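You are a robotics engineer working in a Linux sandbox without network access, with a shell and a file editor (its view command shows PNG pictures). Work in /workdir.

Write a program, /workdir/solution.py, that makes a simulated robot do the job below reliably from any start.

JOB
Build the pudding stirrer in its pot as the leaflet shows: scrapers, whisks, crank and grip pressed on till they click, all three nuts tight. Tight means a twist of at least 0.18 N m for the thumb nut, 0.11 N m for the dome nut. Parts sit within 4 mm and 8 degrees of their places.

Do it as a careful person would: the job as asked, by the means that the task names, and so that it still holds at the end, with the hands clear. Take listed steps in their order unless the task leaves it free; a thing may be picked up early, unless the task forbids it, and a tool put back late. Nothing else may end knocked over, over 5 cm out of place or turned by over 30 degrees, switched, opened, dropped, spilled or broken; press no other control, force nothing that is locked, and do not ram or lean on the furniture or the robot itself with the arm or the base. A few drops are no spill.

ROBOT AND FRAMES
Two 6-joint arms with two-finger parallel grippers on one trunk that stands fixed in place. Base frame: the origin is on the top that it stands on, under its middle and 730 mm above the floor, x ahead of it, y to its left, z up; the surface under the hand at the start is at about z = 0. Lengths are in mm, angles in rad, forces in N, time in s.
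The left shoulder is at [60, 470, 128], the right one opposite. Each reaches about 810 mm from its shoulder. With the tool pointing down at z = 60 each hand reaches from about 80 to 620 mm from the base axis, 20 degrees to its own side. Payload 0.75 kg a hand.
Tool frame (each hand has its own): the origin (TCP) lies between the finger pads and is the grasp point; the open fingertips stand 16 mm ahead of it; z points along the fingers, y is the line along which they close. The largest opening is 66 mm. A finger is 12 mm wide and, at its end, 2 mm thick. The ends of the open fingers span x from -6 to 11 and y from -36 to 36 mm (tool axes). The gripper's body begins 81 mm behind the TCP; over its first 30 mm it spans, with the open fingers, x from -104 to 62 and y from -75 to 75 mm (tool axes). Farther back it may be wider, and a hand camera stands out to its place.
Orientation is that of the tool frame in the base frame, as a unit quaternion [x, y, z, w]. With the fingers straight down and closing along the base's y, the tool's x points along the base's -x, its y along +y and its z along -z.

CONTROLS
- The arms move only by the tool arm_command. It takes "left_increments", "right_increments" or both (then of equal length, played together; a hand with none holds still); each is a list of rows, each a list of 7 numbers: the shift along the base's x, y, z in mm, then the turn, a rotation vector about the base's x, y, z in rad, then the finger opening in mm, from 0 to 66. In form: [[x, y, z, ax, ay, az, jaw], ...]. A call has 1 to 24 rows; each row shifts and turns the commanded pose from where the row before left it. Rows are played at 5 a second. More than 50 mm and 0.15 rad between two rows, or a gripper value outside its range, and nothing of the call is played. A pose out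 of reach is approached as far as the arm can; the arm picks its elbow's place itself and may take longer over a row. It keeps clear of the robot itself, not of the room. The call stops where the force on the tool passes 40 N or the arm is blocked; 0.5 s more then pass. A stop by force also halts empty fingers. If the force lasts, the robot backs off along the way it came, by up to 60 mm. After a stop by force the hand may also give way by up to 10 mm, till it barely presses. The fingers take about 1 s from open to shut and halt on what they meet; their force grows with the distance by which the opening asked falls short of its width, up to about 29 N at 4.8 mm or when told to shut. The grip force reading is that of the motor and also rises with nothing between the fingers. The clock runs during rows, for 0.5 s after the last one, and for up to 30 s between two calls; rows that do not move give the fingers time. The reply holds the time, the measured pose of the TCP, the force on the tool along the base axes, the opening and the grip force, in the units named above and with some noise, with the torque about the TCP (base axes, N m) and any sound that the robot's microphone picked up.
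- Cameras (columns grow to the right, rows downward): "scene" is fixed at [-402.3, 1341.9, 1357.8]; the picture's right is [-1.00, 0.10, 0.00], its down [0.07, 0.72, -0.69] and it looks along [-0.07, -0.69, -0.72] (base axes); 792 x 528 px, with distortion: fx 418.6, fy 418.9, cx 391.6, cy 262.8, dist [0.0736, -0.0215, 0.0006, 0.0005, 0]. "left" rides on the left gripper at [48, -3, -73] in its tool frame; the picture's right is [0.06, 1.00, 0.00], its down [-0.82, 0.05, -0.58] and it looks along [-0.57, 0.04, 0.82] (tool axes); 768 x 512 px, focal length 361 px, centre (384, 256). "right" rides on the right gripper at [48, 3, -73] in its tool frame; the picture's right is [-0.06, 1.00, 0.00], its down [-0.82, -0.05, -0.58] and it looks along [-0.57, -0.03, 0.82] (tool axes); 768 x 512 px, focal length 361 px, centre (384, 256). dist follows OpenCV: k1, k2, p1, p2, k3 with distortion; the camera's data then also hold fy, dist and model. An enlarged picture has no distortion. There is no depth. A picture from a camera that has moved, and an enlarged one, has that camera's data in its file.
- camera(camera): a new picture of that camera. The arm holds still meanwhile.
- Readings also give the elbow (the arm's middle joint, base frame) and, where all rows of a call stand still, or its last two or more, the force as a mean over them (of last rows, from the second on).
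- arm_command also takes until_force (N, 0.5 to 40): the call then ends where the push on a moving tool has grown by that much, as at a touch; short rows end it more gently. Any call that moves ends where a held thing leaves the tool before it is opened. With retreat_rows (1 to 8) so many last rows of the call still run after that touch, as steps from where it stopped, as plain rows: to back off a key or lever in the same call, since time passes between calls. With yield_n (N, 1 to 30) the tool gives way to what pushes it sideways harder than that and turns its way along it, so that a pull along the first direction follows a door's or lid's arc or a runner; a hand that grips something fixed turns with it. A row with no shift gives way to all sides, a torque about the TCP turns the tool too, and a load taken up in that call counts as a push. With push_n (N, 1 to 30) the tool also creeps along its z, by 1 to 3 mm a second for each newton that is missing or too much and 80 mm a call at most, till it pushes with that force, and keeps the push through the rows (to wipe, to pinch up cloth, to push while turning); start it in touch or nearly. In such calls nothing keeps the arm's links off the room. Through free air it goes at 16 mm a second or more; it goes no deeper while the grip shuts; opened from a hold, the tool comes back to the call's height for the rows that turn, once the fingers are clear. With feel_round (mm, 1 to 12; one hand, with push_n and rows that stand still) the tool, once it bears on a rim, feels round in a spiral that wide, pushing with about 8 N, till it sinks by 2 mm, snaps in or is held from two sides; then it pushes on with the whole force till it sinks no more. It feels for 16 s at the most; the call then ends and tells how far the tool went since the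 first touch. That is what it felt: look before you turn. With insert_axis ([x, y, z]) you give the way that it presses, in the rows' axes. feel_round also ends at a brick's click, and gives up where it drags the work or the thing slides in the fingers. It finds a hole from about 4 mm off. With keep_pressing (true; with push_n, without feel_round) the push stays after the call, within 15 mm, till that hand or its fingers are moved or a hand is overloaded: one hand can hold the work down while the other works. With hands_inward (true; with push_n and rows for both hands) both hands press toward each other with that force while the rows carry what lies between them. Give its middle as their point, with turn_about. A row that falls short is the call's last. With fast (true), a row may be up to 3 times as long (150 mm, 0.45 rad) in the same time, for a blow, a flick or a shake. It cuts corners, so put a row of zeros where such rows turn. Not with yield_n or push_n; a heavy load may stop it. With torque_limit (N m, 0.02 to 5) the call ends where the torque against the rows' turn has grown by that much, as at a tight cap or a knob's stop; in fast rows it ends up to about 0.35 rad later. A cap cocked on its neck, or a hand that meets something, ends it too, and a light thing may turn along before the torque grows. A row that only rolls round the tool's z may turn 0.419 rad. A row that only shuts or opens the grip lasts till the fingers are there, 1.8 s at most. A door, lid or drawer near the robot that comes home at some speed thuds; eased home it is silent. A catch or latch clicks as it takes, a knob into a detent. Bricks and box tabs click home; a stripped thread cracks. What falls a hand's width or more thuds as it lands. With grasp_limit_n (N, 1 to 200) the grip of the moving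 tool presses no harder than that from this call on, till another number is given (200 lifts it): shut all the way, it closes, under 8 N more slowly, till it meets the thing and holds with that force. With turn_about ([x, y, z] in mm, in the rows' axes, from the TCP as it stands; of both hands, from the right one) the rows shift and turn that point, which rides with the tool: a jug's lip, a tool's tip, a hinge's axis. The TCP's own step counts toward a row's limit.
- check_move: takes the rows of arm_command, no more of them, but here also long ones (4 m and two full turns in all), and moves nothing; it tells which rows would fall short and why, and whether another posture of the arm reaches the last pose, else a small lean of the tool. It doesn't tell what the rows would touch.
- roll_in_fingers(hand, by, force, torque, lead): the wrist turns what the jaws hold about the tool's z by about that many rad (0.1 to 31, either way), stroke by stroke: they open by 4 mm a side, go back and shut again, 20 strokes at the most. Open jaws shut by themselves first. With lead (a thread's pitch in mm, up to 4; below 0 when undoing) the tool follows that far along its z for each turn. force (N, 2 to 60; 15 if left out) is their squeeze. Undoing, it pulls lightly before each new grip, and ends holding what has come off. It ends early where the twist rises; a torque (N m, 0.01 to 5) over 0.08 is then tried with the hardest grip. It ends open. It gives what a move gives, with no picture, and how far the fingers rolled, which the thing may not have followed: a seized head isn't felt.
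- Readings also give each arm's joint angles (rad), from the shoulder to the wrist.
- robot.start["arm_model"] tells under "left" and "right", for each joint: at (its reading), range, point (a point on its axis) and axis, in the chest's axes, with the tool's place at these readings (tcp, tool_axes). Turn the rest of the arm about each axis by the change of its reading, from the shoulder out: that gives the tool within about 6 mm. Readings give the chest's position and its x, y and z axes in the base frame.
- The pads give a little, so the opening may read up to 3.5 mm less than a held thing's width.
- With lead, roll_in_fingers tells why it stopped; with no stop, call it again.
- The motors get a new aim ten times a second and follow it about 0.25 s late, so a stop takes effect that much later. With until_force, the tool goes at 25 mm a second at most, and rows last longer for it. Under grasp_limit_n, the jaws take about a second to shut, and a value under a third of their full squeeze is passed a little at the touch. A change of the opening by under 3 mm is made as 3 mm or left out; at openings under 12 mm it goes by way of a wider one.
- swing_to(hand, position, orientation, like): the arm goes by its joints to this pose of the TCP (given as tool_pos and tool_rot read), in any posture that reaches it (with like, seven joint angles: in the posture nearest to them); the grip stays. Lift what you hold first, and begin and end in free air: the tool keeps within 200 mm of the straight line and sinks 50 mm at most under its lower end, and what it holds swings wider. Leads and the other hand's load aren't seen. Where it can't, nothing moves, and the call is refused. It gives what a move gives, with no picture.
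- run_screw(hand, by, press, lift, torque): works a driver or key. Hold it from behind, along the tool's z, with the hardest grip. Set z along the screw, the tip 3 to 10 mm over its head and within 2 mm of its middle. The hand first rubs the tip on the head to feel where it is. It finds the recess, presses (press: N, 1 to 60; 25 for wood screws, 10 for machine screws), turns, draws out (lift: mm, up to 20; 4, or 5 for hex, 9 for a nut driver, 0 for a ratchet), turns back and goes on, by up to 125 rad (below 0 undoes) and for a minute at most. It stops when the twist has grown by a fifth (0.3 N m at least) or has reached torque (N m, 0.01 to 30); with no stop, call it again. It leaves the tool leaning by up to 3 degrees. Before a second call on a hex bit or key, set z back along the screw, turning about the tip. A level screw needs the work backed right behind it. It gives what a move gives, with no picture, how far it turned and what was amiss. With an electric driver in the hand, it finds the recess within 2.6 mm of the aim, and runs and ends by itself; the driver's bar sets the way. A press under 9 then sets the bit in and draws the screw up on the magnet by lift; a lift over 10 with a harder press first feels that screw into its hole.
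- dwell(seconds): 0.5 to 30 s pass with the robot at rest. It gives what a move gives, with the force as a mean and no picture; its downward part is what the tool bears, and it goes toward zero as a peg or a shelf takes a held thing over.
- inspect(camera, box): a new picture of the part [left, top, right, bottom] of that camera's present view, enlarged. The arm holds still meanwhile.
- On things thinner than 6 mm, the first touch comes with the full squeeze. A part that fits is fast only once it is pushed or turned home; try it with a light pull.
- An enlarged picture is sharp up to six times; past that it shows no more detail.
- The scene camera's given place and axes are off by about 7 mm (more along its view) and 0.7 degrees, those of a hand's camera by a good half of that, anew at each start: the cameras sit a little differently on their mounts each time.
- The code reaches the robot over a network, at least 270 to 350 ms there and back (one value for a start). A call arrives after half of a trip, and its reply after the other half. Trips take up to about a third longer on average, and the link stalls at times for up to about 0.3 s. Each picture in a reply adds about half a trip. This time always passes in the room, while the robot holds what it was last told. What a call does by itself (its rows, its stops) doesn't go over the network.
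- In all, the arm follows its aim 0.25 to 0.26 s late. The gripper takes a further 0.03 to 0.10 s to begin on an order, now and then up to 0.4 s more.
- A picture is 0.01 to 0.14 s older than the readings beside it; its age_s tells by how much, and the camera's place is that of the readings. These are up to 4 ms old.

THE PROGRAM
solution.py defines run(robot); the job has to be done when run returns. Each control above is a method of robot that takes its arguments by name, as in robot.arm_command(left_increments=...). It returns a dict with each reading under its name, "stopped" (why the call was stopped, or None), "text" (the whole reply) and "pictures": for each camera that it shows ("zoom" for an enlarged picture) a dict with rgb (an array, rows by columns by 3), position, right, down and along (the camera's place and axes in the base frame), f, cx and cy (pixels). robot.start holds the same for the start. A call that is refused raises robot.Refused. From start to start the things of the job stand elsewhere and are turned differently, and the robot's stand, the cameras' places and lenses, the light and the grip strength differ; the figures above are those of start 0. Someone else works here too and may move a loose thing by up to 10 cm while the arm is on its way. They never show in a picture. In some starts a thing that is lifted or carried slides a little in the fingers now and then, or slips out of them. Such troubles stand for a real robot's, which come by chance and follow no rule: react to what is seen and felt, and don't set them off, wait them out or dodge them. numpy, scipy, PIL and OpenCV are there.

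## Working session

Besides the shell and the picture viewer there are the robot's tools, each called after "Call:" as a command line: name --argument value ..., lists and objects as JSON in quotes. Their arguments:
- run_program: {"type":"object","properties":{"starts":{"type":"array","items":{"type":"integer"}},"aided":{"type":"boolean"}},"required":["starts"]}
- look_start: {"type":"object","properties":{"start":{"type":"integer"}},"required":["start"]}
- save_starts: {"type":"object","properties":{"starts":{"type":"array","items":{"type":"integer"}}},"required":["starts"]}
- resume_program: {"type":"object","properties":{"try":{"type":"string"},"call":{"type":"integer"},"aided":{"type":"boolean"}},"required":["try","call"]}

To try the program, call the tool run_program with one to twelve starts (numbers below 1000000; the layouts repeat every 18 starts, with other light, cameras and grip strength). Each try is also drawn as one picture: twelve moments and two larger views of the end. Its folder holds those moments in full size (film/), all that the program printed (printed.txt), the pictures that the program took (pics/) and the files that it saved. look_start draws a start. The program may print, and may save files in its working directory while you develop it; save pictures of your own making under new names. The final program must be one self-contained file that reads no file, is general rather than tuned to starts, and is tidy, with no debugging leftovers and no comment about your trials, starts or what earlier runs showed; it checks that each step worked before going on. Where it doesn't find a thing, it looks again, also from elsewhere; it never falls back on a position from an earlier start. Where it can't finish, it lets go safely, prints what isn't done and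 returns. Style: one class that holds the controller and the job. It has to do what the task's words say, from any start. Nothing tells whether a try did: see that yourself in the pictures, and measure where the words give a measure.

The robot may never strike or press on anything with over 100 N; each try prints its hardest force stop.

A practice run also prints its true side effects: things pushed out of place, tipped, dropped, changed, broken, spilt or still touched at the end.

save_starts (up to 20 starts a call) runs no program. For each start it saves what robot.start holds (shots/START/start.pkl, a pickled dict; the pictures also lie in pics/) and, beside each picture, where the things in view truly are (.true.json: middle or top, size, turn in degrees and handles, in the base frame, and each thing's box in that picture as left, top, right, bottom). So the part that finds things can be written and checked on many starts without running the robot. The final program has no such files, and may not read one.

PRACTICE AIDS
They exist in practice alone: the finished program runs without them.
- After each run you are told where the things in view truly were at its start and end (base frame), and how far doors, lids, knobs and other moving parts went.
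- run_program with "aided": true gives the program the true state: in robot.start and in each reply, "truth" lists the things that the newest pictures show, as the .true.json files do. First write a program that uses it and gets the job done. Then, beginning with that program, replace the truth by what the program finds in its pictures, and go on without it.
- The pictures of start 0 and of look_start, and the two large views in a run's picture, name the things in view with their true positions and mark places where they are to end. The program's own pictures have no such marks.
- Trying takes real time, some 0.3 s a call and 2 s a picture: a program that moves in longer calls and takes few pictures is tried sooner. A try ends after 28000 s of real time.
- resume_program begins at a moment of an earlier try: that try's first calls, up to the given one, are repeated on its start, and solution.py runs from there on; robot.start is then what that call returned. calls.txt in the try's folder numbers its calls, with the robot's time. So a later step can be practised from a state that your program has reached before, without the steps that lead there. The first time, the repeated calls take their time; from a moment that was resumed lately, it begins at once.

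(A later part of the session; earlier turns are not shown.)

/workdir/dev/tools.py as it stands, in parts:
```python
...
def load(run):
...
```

```bash
cd /workdir && for f in r1 r2 r3 r4 r5 r6 r7 off tools; do echo "#### $f"; cat dev/$f.py; done; cat showtrue.py
```

```text
#### r1
def hover(b,h,seat,entry,off=(0,0)):
    a=b.arms[h]; part=a.held; body=BODIES[part.kind]; o=OTHER[h]
    up=shift(off[0],off[1],entry+4)@seat
    b.travel(h,shift(z=25)@up@inverse(a.hold),rest=2)
    part.place=b.tool(h)@a.hold
    own=unit(part.place[:3,3]-(b.tool(h)@a.mount)[:3,3]); b.arms[o].jaw=66
    V=b.look_at(o,body,part.place,1,slopes=(30,42),used=[own])
    b.measure_held(h,V,play=(2,2,2,.1,.1,.1))
    gap=b.settle(h,up@inverse(a.hold),a.hold[:3,3],across=.5,tries=8); say(b,h,'hover gap %.2f'%gap)
def rel(b,h,seat): return (inverse(seat)@b.tool(h)@b.arms[h].hold)[:3,3]
def release(b,h,extra=10):
    a=b.arms[h]; a.held.place=b.tool(h)@a.hold; b.set_jaw(h,a.width+extra); a.held=None
    b.move(h,shift(z=50)@b.tool(h),step=8); a.jaw=66
def run(robot):
    b,resumed=start(robot)
    try:
        pot=part_of(b,'pot'); pad=part_of(b,'paddle')
        if not resumed:
            dlocate(b,pot); drag_pot(b,(205,0)); checkpoint(b,'pot')
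        b.park('right'); dlocate(b,pad); seats=turns(pot.place@shift(z=3),2)
        h=b.pick(pad,seats); a=b.arms[h]
        seat=b.fitting_poses(h,'paddle',a.hold,seats)[0][1]
        hover(b,h,seat,77+4)
        b.move(h,shift(z=14)@seat@inverse(a.hold),step=6); say(b,h,'down',rel(b,h,seat))
        b.move(h,shift(z=-3)@seat@inverse(a.hold),step=3); say(b,h,'down',rel(b,h,seat))
        b.move(h,shift(z=-3)@seat@inverse(a.hold),step=3); say(b,h,'down',rel(b,h,seat))
        release(b,h); b.park(OTHER[h]); dlocate(b,pad,h,slopes=(58,70,80),reach=3); b.note('paddle in pot',(inverse(pot.place)@pad.place)[:3]); b.park(h)
        checkpoint(b,'paddle')
        for kind,k,at in(('scraper',0,(60,0,5)),('scraper',1,(-60,0,5)),('whisk',0,(0,46,5)),('whisk',1,(0,-46,5))):
            part=part_of(b,kind,k); dlocate(b,part)
            seats=turns(pad.place@shift(*at),KINDS[kind].symmetry or 24)
            h=b.pick(part,seats)
            if b.arms[h].hold[2,2]>-.9: 
                h=b.hand_over(h,seats); b.park(OTHER[h])
            a=b.arms[h]; F=b.fitting_poses(h,kind,a.hold,seats); b.note('options',[round(f[0],2) for f in F][:5]); seat=F[0][1]
            hover(b,h,seat,KINDS[kind].entry); checkpoint(b,f'{kind}{k}')
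            b.move(h,shift(z=-12)@b.tool(h),step=2); say(b,h,'in',rel(b,h,seat))
            b.close_up(OTHER[h],BODIES[kind],seat)
            for f in (8,20,28):
                b.play(h,[],8,push_n=f); say(b,h,'push',f,rel(b,h,seat))
                if 'click' in b.reply['text']: break
            release(b,h); b.close_up(OTHER[h],BODIES[kind],seat); b.park(h); b.park(OTHER[h])
    except Exception: b.note(traceback.format_exc())
#### r2
TN={v:k for k,v in NAMES.items()}
def clip(b,part,job,force=25):
    h=b.fetch(part,job); a=b.arms[h]
    b.locate(job.base,OTHER[h],count=2,slopes=(58,70,80),reach=3); b.park(OTHER[h])
    seat=b.best_seat(h,part,a.hold,job)[1]; goal=job.base.place@seat
    b.hover(h,goal); b.clicked=False; checkpoint(b,'hover%d'%[p is part for p in b.parts].index(True))
    for k in range(3):
        b.feel_home(h,goal,force)
        if b.clicked: break
    b.let_go(h); part.base,part.seat=job.base,seat; b.follow(job.base); tr(b,h,TN[part.kind],TN[job.base.kind])
    job.seats=[s for s in job.seats if norm((s-seat)[:3,3])>5]
    b.park(h)
def run(robot):
    b,resumed=start(robot)
    try:
        pot=part_of(b,'pot'); pad=part_of(b,'paddle')
        job=Job(pad,[shift(TANG*e,0,5) for e in ENDS])
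        for k in (0,1): clip(b,part_of(b,'scraper',k),job)
        checkpoint(b,'scrapers')
        for t,p in zip(b.true('whisk cage'),[]): pass
        part_of(b,'whisk',0).guesses=true_guesses(dict(name='whisk cage',centre=[309,347,27],yaw=-7,tilt=90))
        job=Job(pad,[shift(0,PIN*e,5) for e in ENDS])
        for k in (0,1): clip(b,part_of(b,'whisk',k),job)
        checkpoint(b,'whisks')
    except Exception: b.note(traceback.format_exc())
#### r3
def run(robot):
    b,resumed=start(robot)
    try:
        h='right'; a=b.arms[h]; pad=part_of(b,'paddle'); kind='scraper'
        seat=b.fitting_poses(h,kind,a.hold,turns(pad.place@shift(60,0,5),2))[0][1]
        say(b,h,'start',rel(b,h,seat),down_axis(b,h))
        b.play(h,[],6,push_n=25,feel_round=3,insert_axis=down_axis(b,h)); say(b,h,'feel',rel(b,h,seat)); tr(b,h,'pot scraper')
        b.play(h,[],4); say(b,h,'rest',rel(b,h,seat))
        b.play(h,[],8,push_n=30,insert_axis=down_axis(b,h)); say(b,h,'push',rel(b,h,seat)); tr(b,h,'pot scraper')
        b.play(h,[],4); say(b,h,'rest',rel(b,h,seat))
        b.set_jaw(h,22); say(b,h,'open',rel(b,h,seat)); tr(b,h,'pot scraper')
    except Exception: b.note(traceback.format_exc())
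#### r4
TN={v:k for k,v in NAMES.items()}
def prep(b,part,job,look=True):
    h=b.fetch(part,job); a=b.arms[h]
    if look: b.locate(job.base,OTHER[h],count=2,slopes=(58,70,80),reach=3)
    b.park(OTHER[h])
    seat=b.best_seat(h,part,a.hold,job)[1]; goal=job.base.place@seat
    return h,seat,goal
def done(b,h,part,job,seat):
    b.let_go(h); part.base,part.seat=job.base,seat; b.follow(job.base); tr(b,h,TN[part.kind],TN[job.base.kind])
    job.seats=[s for s in job.seats if norm((s-seat)[:3,3])>5]
    b.park(h)
def run(robot):
    b,resumed=start(robot)
    try:
        pot=part_of(b,'pot'); pad=part_of(b,'paddle'); relevel(b)
        h='right'; part=b.arms[h].held; job=Job(pad,[shift(0,PIN*e,5) for e in ENDS]); seat=b.best_seat(h,part,b.arms[h].hold,job)[1]
        b.feel_home(h,pad.place@seat,25); done(b,h,part,job,seat)
        part=part_of(b,'bridge'); job=Job(pot,[shift(z=RIM)]); h,seat,goal=prep(b,part,job)
        b.hover(h,goal); g=b.lower(h,goal)
        if g>2.5: b.feel_home(h,goal,8)
        done(b,h,part,job,seat); checkpoint(b,'bridge')
        bridge=part; b.locate(bridge); b.note('bridge in pot',(inverse(pot.place)@bridge.place)[:3].ravel())
        part=part_of(b,'bush'); job=Job(bridge,[shift(z=1)]); h,seat,goal=prep(b,part,job,False)
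        b.locate(pad,OTHER[h],count=3,reach=3); b.park(OTHER[h])
        off=(apply(pad.place,(0,0,122))-goal[:3,3])*(1,1,0); b.note('shaft off',off)
        b.hover(h,pose(off)@goal); checkpoint(b,'bushhover')
        g=b.lower(h,shift(z=20)@pose(off)@goal,0)
        if g>20: b.feel_home(h,goal,8)
        b.settle(h,shift(z=15)@goal@inverse(b.arms[h].hold),tries=2)
        g=b.lower(h,goal)
        if g>2.5: b.feel_home(h,goal,8)
        done(b,h,part,job,seat); checkpoint(b,'bush')
        part=part_of(b,'thumb nut'); job=Job(pot,[shift(STUD*e,0,92) for e in ENDS],lean=.1); h,seat,goal=prep(b,part,job)
        b.hover(h,goal); checkpoint(b,'nuthover')
        b.lower(h,goal); tr(b,h,'thumb nut')
    except Exception: b.note(traceback.format_exc())
#### r5
TN={v:k for k,v in NAMES.items()}
def prep(b,part,job,look=None):
    h=b.fetch(part,job); a=b.arms[h]
    b.park(OTHER[h])
    seat=b.best_seat(h,part,a.hold,job)[1]; goal=job.base.place@seat
    return h,seat,goal
def done(b,h,part,job,seat):
    b.let_go(h); part.base,part.seat=job.base,seat; b.follow(job.base); tr(b,h,TN[part.kind],TN[job.base.kind])
    job.seats=[s for s in job.seats if norm((s-seat)[:3,3])>5 or part.kind=='lid' and abs(s-seat).max()>.5]
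    b.park(h)
def top(b,part,z=110,**kw):
    h=b.nearest_hand(part.place[:3,3]); b.locate(part,h,target=apply(part.place,(0,0,z)),reach=4,**kw); b.park(h)
def run(robot):
    b,resumed=start(robot)
    try:
        pot=part_of(b,'pot'); pad=part_of(b,'paddle'); h='left'; a=b.arms[h]; part=a.held
        job=Job(pot,[shift(STUD*e,0,92) for e in ENDS],lean=.1); seat=shift(-STUD,0,92)
        b.regrip(h,part,2.0,4); 
        for k in range(14):
            b.roll(h,.03,.016,rest=1); b.note('tw',a.joints[5],b.twist(h),b.reply['stopped'],b.reply['text'].count('heard'))
            if b.twist(h)>.4: break
        b.roll(h,-.03); done(b,h,part,job,seat)
        top(b,pot,135); top(b,pad,130)
        job=Job(pot,[shift(z=74.5),shift(z=74.5)@turn(np.pi*Z)])
        for k in (0,1):
            part=part_of(b,'lid',k); h,seat,goal=prep(b,part,job); b.hover(h,goal); b.lower(h,goal); done(b,h,part,job,seat)
        checkpoint(b,'lids')
        top(b,pad,130)
        part=part_of(b,'crank'); job=Job(pad,[shift(z=97.5)@turn(0*Z)]); h,seat,goal=prep(b,part,job); b.hover(h,goal); checkpoint(b,'crankhover')
        b.feel_home(h,goal,25); done(b,h,part,job,seat); b.locate(part); b.note((inverse(pad.place)@part.place)[:3].ravel()); checkpoint(b,'crank')
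        crank=part; part=part_of(b,'dome nut'); job=Job(crank,[shift(z=13.3)],lean=.1); h,seat,goal=prep(b,part,job); b.hover(h,goal); checkpoint(b,'domehover')
        b.lower(h,goal); tr(b,h,'dome nut')
    except Exception: b.note(traceback.format_exc())
#### r6
TN={v:k for k,v in NAMES.items()}
def run(robot):
    b,resumed=start(robot)
    try:
        pot=part_of(b,'pot'); pad=part_of(b,'paddle'); h='right'; a=b.arms[h]; part=a.held
        goal=pad.place@shift(z=97.5)
        g=b.lower(h,goal); say(b,h,'low',rel(b,h,goal))
        b.let_go(h,10,25); v=b.close_up(h,BODIES['crank'],part.place); part.place,sc=fit_shape(BODIES['crank'],part.place,[v],[],2.5,(2,2,1,.01,.01,.05)); b.note(sc,part.place[:3,3])
        tool=pose(apply(part.place,(0,0,13.3)))@pose(rotation=b.tool(h)[:3,:3])@shift(-5.5,0,-16)
        b.set_jaw(h,15); b.settle(h,shift(z=4)@tool,(5.5,0,16),across=.8); say(b,h,'over',(inverse(tool)@b.tool(h))[:3,3]); tr(b,h,'stirrer crank')
        for f in (8,12,16,20,25,30):
            b.play(h,[],10,push_n=f,insert_axis=b.way_down(h)); say(b,h,f,(inverse(tool)@b.tool(h))[:3,3])
            if 'heard' in b.reply['text']: break
        tr(b,h,'stirrer crank')
        b.move(h,shift(z=40)@b.tool(h),step=8); say(b,h,'up',(inverse(tool)@b.tool(h))[:3,3]); tr(b,h,'stirrer crank','stirrer paddle')
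        part.base,part.seat=pad,shift(z=97.5); a.jaw=66; b.park(h); b.locate(part); b.note((inverse(pad.place)@part.place)[:3].ravel()); checkpoint(b,'crank')
    except Exception: b.note(traceback.format_exc())
#### r7
TN={v:k for k,v in NAMES.items()}
def run(robot):
    b,resumed=start(robot)
    try:
        pot=part_of(b,'pot'); pad=part_of(b,'paddle'); crank=part_of(b,'crank'); part=part_of(b,'dome nut')
        job=Job(crank,[shift(z=13.3)],lean=.1); h=b.fetch(part,job); a=b.arms[h]; b.park(OTHER[h])
        seat=b.best_seat(h,part,a.hold,job)[1]; goal=crank.place@seat
        b.hover(h,goal); b.lower(h,goal); tr(b,h,'dome nut','stirrer crank'); checkpoint(b,'domeon')
        b.roll(h,a.side*a.joints[5]+2.7,torque_limit=.1,sink=.5); say(b,h,'rolled',b.twist(h),rel(b,h,goal)); tr(b,h,'dome nut','stirrer crank')
        for k in range(4):
            b.regrip(h,part,2.7); t=b.roll(h,5.4,torque_limit=.1,sink=.8); say(b,h,'rolled',t,b.twist(h),rel(b,h,goal)); tr(b,h,'dome nut','stirrer crank')
    except Exception: b.note(traceback.format_exc())
#### off
"""offline helper: builds a Dev controller at a moment of a run without a robot"""
import sys,pickle,os
sys.path.insert(0,'/workdir/dev')
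from tools import *
def module(run=None):
    ns={}
    src=''.join(open(f).read() for f in sorted(glob.glob('/workdir/src/*.py')))+'\n\n'+open('/workdir/dev/devlog.py').read()
    exec(compile(src,'sol','exec'),ns); return ns
class Fake:
    class Refused(Exception): pass
    def __init__(s,start): s.start=start
def at(run,ck,call=None,ns=None):
    ns=ns or module(); L,_=load(run)
    b=ns['StirrerBuilder'](Fake(dict(L[0][2],pictures={h:dict(position=[0,0,0],right=[1,0,0],down=[0,1,0],along=[0,0,1]) for h in ('left','right')})))
    st=pickle.load(open(f'{run}/ck_{ck}.pkl','rb'))
    for h,a in st['arms'].items(): vars(b.arms[h]).update(a)
    b.parts=st['parts']; vars(b).update(st['extra'])
    if hasattr(b,'y0'): ns['true_fixtures'](b)
    if call:
        r=[l[2] for l in L[:call+1] if 'left_joint angles' in l[2]][-1]; b.take_readings(r)
    b.note=lambda *t:print(*t)
    return b,ns,L
#### tools
import pickle, glob, numpy as np, cv2, json
from PIL import Image
from scipy.spatial.transform import Rotation as Rot
np.set_printoptions(precision=2,suppress=True,linewidth=180)
def load(run):
    L=[]
    with open(f'{run}/log.pkl','rb') as f:
        while True:
            try: L.append(pickle.load(f))
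            except EOFError: break
    files=sorted([x for x in glob.glob(f'{run}/pics/*.png') if not x.split('/')[-1].startswith('000_')],key=lambda x:int(x.split('/')[-1].split('_')[0]))
    pics=[]
    k=max(len(files)-sum(len(l[2]['pictures']) for l in L if l[0]!='start'),0)
    for i,(n,kw,r,tag) in enumerate(L):
        if n=='start': 
            continue
        for c,p in r['pictures'].items():
            p['file']=files[k]; k+=1; p['call']=i; p['tag']=tag; p['r']=r; p['hand']=kw.get('camera'); p['kind']=c
            pics.append(p)
    return L,pics
def rgb(p): return np.array(Image.open(p['file']).convert('RGB'))
def camT(p):
    R=np.stack([p['right'],p['down'],p['along']],1); U,_,V=np.linalg.svd(R)
    return U@V,np.array(p['position'],float)
def montage(ims,cols,out,size=None):
    ims=[Image.fromarray(m) if isinstance(m,np.ndarray) else m for m in ims]
    if size: ims=[m.resize(size,Image.LANCZOS) for m in ims]
    w,h=ims[0].size
    W=Image.new('RGB',(w*cols,h*((len(ims)+cols-1)//cols)))
    for i,m in enumerate(ims): W.paste(m,((i%cols)*w,(i//cols)*h))
    W.save(out)
from types import SimpleNamespace
def views(run):
    files=sorted([x for x in glob.glob(f'{run}/pics/*.png') if not x.split('/')[-1].startswith('000_')],key=lambda x:int(x.split('/')[-1].split('_')[0]))
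    V=[]
    with open(f'{run}/views.pkl','rb') as f:
        while True:
            try: d=pickle.load(f)
            except EOFError: break
            V.append(View(**d))
    k=max(len(files)-V[-1].index-1,0) if V else 0
    for v in V: v.file=files[v.index+k] if v.index+k<len(files) else None
    return V
class View(SimpleNamespace):
    @property
    def rgb(s):
        if '_rgb' not in vars(s): s._rgb=np.array(Image.open(s.file).convert('RGB'))
        return s._rgb
def ortho(v,plane,xr,yr,s=4,grid=10,gain=1,gamma=1):
    """picture on a plane (pose; x right, y down), with mm grid"""
    K=np.array([[v.f,0,v.centre[0]],[0,v.f,v.centre[1]],[0,0,1]])
    H=K@(np.linalg.inv(v.pose)@plane)[:3,[0,1,3]]@np.array([[1/s,0,xr[0]],[0,1/s,yr[0]],[0,0,1]])
    im=cv2.warpPerspective(v.rgb,H,(int((xr[1]-xr[0])*s),int((yr[1]-yr[0])*s)),flags=cv2.INTER_CUBIC|cv2.WARP_INVERSE_MAP)
    im=(np.clip(im/255*gain,0,1)**gamma*255).astype(np.uint8); o=im.copy()
    for x in range(int(np.ceil(xr[0]/grid))*grid,int(xr[1]),grid):
        u=int(round((x-xr[0])*s)); cv2.line(o,(u,0),(u,o.shape[0]),(0,255,255) if x else (255,0,0),1); cv2.putText(im,str(x),(u+1,10),0,.33,(255,255,0))
    for y in range(int(np.ceil(yr[0]/grid))*grid,int(yr[1]),grid):
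        u=int(round((y-yr[0])*s)); cv2.line(o,(0,u),(o.shape[1],u),(0,255,255) if y else (255,0,0),1); cv2.putText(im,str(y),(1,u-1),0,.33,(255,255,0))
    return cv2.addWeighted(im,.75,o,.25,0)
import json,sys
for s in range(18):
    d=json.load(open(f'shots/{s}/pics/000_scene.true.json'))
    print('---',s)
    for t in d['things']:
        print('  %-15s'%t['name'],t['centre'],t['size'],'yaw',t['yaw'],'tilt',t['tilt'],t['foot_top_z'], {k:v for k,v in t.items() if k not in('name','centre','size','yaw','tilt','foot_top_z','box')} or '')
```

```bash
cd /workdir && ls pics pics/cu runs; ls runs/031_start4; cat runs/031_start4/out.txt | cut -c1-220 | tail -40
```

```text
pics:
cu
m.png
m0.png
m1.png
m2.png

pics/cu:
0.png
1.png
10.png
11.png
12.png
13.png
14.png
2.png
3.png
4.png
5.png
6.png
7.png
8.png
9.png
a.png
b.png
crank.png
lid.png
scr.png
small.png
whisk.png

runs:
002_start1
003_start0
004_start0
005_start0
006_start0
007_start4
007_start9
008_start9
009_start4
009_start9
010_start9
011_start0
012_start10
013_start3
014_start4
015_start4
016_start4
017_start4
018_start4
019_start4
020_start4
021_start4
022_start4
023_start4
024_start4
025_start4
026_start4
027_start4
028_start4
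029_start4
030_start4
031_start4
calls.txt
ck_domeon.pkl
film
film.png
log.pkl
out.txt
pics
printed.txt
solution.py
views.pkl
[6 p3 1398s] locate dome nut [0, 1, 2] [ 171.12 -410.75    6.78] [ 0.13  0.08 -0.99] yaw -169.4 score [0.78]
[6 p3 1398s] grasp cost 8.9
[12 p4 1407s] held dome nut [3] score 0.66 moved [ 0.65  0.8  -2.53] turned [-0.28  7.93 -0.19] w 24.5
[12 p4 1407s] handover cost 0.44991365032499364 0.4235872542592766
[17 p6 1419s] held dome nut [5, 4] score 0.65 moved [ 0.31  0.34 -1.6 ] turned [ 0.13 -1.38  0.28] w 24.5
[29 p8 1438s] held dome nut [7, 6] score 0.63 moved [-0.75  0.91 -0.16] turned [1.04 0.7  0.19] w 25.0
[33 p9 1451s] held dome nut [8] score 0.68 moved [ 0.61 -0.23 -0.48] turned [0.74 0.73 0.11] w 24.8
[37 p9 1459s] hover gap 0.18367974470819032
[38 p9 1460s] lower gap 8.2 stopped in row 5 (left hand): the force on the tool changed by as much as was asked; the commanded pose now lies on the row's line, as far along as the tool got
[39 p9 1462s] lower gap 10.4 stopped in row 3 (left hand): the force on the tool changed by as much as was asked; the commanded pose now lies on the row's line, as far along as the tool got
[40 p10 1462s]    truth [([205.0, 2.0, 136.0], 18.0, 1), ([205.0, -27.0, 119.0], -91.0, 0)]
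[40 p10 1462s] CHECKPOINT domeon call 660
[41 p10 1467s] rolled 0.01142467713537467 [-0.51  0.21 10.15] tcp [201.81   3.99 142.99] F [0.6 0.1 1.9] w 24.8 gf 33.0 stop None []
[42 p11 1467s]    truth [([205.0, 2.0, 136.0], -140.0, 4), ([205.0, -27.0, 119.0], -92.0, 0)]
[46 p12 1479s] regrip 11 0.76 [201.97   3.08 123.78] [-0.55 -0.5  -1.92]
[49 p12 1484s]    off [ 0.29 -1.05  0.97]
[52 p12 1495s] rolled 5.383877818230534 0.04842611647924955 [-2.17 -0.69  9.43] tcp [201.24   1.71 142.49] F [  2.7 -10.6  -1.9] w 24.7 gf 33.6 stop None []
[53 p13 1495s]    truth [([205.0, 0.0, 135.0], -99.0, 1), ([195.0, 26.0, 121.0], 111.0, 1)]
[57 p14 1506s] regrip 13 0.75 [201.22   2.65 123.48] [-0.09  0.52 -1.48]
[58 p14 1508s]    off [-0.81 -0.41 -0.53]
[61 p14 1520s] rolled 5.381360489601582 0.0019149168021500137 [-1.63 -0.32  8.04] tcp [200.64   3.05 142.59] F [  5.1 -14.    0.9] w 24.7 gf 32.6 stop None []
[62 p15 1520s]    truth [([205.0, 1.0, 133.0], -52.0, 1), ([205.0, 29.0, 120.0], 90.0, 1)]
[66 p16 1531s] regrip 15 0.73 [201.61   1.94 122.65] [-0.06 -0.74 -0.93]
[69 p16 1536s]    off [0.38 0.09 0.32]
[72 p16 1547s] rolled 5.380813378048795 0.0583355967643945 [-1.89 -0.93  6.3 ] tcp [201.48   1.38 140.  ] F [ 0.7 -2.8  3.5] w 24.1 gf 33.3 stop None []
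[73 p17 1547s]    truth [([205.0, 0.0, 132.0], -1.0, 0), ([205.0, 28.0, 120.0], 90.0, 0)]
[77 p18 1558s] regrip 17 0.74 [200.81   2.28 121.36] [-0.86  0.25 -0.47]
[78 p18 1561s]    off [ 0.65 -0.22  0.17]
[81 p18 1573s] rolled 5.37327810326835 0.023941385960647092 [-2.12 -1.    6.07] tcp [201.48   1.22 139.94] F [  3.2 -11.8  -0.9] w 24.7 gf 32.8 stop None []
[82 p19 1573s]    truth [([205.0, 0.0, 132.0], 52.0, 2), ([213.0, 27.0, 122.0], 73.0, 2)]
```

View /workdir/start0/pics/000_scene.png

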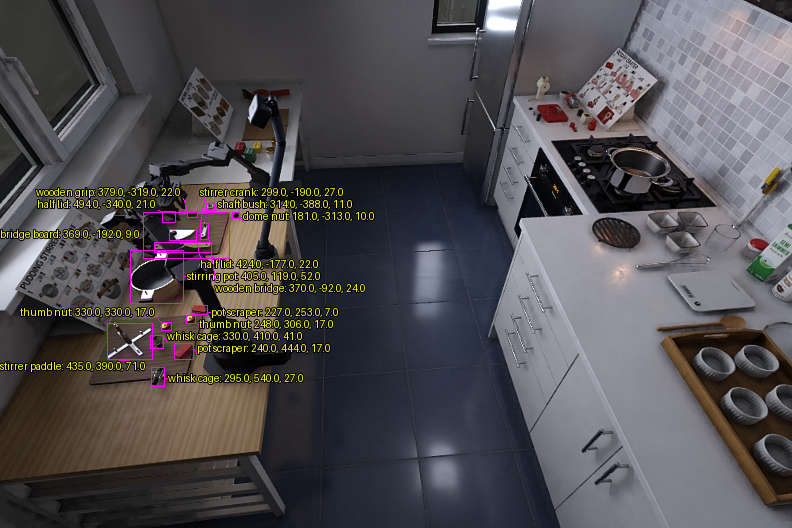

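```bash
cd /workdir && grep -l " tw " runs/*/out.txt; grep -h " tw \|rolled" runs/02[3-9]*/out.txt | cut -c1-200 | tail -50
```

```text
runs/024_start4/out.txt
runs/025_start4/out.txt
runs/026_start4/out.txt
runs/027_start4/out.txt
[10 p4 1037s] roll {'by': 12.6, 'lead': 1.25, 'torque': 0.25} [0.02, 0.2, -0.15] [ 1.25  0.19  1.74 -0.07  1.22 -2.99] tcp [194.37 106.97 109.06] F [-2.4  6.4  0.1] w 31.1 gf 15.9 stop the jaws are sh
[94 p15 1101s] tw 2.431291950507958 [0.13, 0.12, 0.15] None 0
[95 p15 1103s] tw 2.4142086610571707 [-0.17, 0.09, 0.23] None 0
[96 p15 1104s] tw 2.384517689362447 [-0.22, 0.01, 0.24] None 0
[97 p15 1106s] tw 2.360651221811922 [0.28, 0.02, 0.27] None 0
[98 p15 1107s] tw 2.3354685462981664 [-0.26, -0.09, 0.3] None 0
[99 p15 1108s] tw 2.300032005936809 [-0.28, -0.12, 0.3] None 0
[100 p15 1110s] tw 2.2742580217758244 [0.2, 0.0, 0.3] None 0
[101 p15 1111s] tw 2.243227143662647 [0.22, -0.02, 0.32] None 0
[102 p15 1112s] tw 2.211214049488743 [-0.16, -0.06, 0.33] None 0
[103 p15 1114s] tw 2.187180326893231 [0.05, 0.0, 0.38] None 0
[104 p15 1115s] tw 2.1469297426791 [-0.35, -0.31, 0.29] None 0
[105 p15 1117s] tw 2.0906930061356914 [-0.33, -0.11, 0.05] None 0
[106 p15 1118s] tw 2.073311712694782 [-0.36, -0.13, 0.16] None 0
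[107 p15 1120s] tw 2.033046505344156 [0.17, -0.07, 0.11] None 0
[7 p1 1110s] tw 1.9787739842204466 0.040026008481158844 None 0
[8 p1 1111s] tw 1.9571946971829812 0.08537175726908282 None 0
[9 p1 1112s] tw 1.9274108146068072 0.12800336858905415 None 0
[10 p1 1114s] tw 1.9093444586063153 0.20663027502583914 None 0
[11 p1 1115s] tw 1.8800575197902816 0.2347784385881167 None 0
[12 p1 1116s] tw 1.8554959943882179 0.3106666269214865 None 0
[13 p1 1118s] tw 1.8272271576426233 0.3100854592991333 None 0
[14 p1 1119s] tw 1.7993533224077078 0.3003930539565383 None 0
[15 p1 1121s] tw 1.7698943404459673 0.3707904684670087 None 0
[16 p1 1122s] tw 1.7458385494793818 0.37961147083855173 None 0
[17 p1 1124s] tw 1.7157429838616858 0.38674493844174457 None 0
[18 p1 1125s] tw 1.6882039004422889 0.41795074662840426 None 0
[8 p1 1111s] tw 1.9744207429663732 0.057400099785940926 None 0
[9 p1 1112s] tw 1.9463149059201923 0.1478706041469127 None 0
[10 p1 1114s] tw 1.9197185162543398 0.15653900924848033 None 0
[11 p1 1115s] tw 1.888305241385118 0.24838908087359693 None 0
[12 p1 1116s] tw 1.8665244881960663 0.22589696678562646 None 0
[13 p1 1118s] tw 1.8384195498283307 0.2726930936911556 None 0
[14 p1 1119s] tw 1.8115452428114487 0.2825375580887631 None 0
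[15 p1 1121s] tw 1.7799760892162486 0.27615813675098155 None 0
[16 p1 1122s] tw 1.7513259320448766 0.3335536998501536 None 0
[17 p1 1123s] tw 1.7261062609799156 0.40508366483675956 None 0
[8 p1 1111s] tw 1.9882218330111434 0.04729770574473069 None 0
[9 p1 1112s] tw 1.958670624531863 0.06536735250960987 None 0
[10 p1 1114s] tw 1.9416920836896254 0.17401056809882842 None 0
[11 p1 1115s] tw 1.9012245183128273 0.1872259175677958 None 0
[12 p1 1116s] tw 1.8763089661441834 0.21738478686943538 None 0
[13 p1 1118s] tw 1.854524908335806 0.2777496016871779 None 0
[14 p1 1119s] tw 1.8270251225244918 0.29333297268714664 None 0
[15 p1 1121s] tw 1.7993287801173046 0.30234029438602833 None 0
[16 p1 1122s] tw 1.7704015330841505 0.3325747294644165 None 0
[17 p1 1123s] tw 1.735404220735298 0.35075860285687765 None 0
[18 p1 1125s] tw 1.7140262045677566 0.3606567816646192 None 0
[19 p1 1126s] tw 1.6842214216658744 0.39635306048717195 None 0
[20 p1 1128s] tw 1.6550860282632274 0.4028341092610701 None 0
```

```bash
cd /workdir && python3 - <<'E'
import sys; sys.path.insert(0,'dev')
from tools import *
import re,collections,glob
C=collections.Counter()
for r in sorted(glob.glob('runs/0[12]*'))+sorted(glob.glob('runs/03*')):
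    try: L,_=load(r)
    except Exception as e: continue
    for n,kw,q,t in L:
        for l in q.get('text','').split('\n'):
            if not l.startswith(('left_','right_','clock','chest','truth')): C[re.sub(r'-?\d+\.?\d*','#',l)[:260]]+=1
for l,c in C.most_common(40): print(c,l)
E
cat runs/031_start4/printed.txt | tail; ls runs/031_start4/film
```

```text
768 right joints allow a turn about the tool's z of: [#, #]
703 left joints allow a turn about the tool's z of: [#, #]
291 # times; it has an f, cx and cy of its own
169 taken
114 stops so far: #, the hardest at # N
19 stopped in row # (right hand): the force on the tool changed by as much as was asked; the commanded pose now lies on the row's line, as far along as the tool got
12 stopped in row # (left hand): the force on the tool changed by as much as was asked; the commanded pose now lies on the row's line, as far along as the tool got
10 the right tool went since the first touch: [#, #, #]
8 stopped in row # (right hand): it sank and bears again, or is held from two sides; the commanded pose is now the measured one
6 heard: snap
4 stopped in row # (right hand): the force on the tool passed its limit at # N (the readings are from after the stop); the commanded pose is now the measured one
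4 fingers rolled: #
4 strokes: #
2 stopped in row # (left hand): the force on the tool passed its limit at # N (the readings are from after the stop); the commanded pose is now the measured one
2 stopped: the jaws are shut, and hold nothing
1 right hand out of reach, approached as far as the arm can: row # (row #: the arm can't take that pose from this posture; short by # mm and # rad)
1 left hand out of reach, approached as far as the arm can: row # (row #: the arm is stretched; short by # mm and # rad)
1 stopped in row # (left hand): the held thing left the tool; the commanded pose is now the measured one
1 stopped: the grip shut on nothing
1 stopped in row # (left hand): the torque grew by the amount asked; the commanded pose is now the measured one
00_1335s.png
01_1335s.png
02_1405s.png
03_1405s.png
04_1405s.png
05_1481s.png
06_1481s.png
07_1561s.png
08_1561s.png
09_1561s.png
10_1574s.png
11_1574s.png
```

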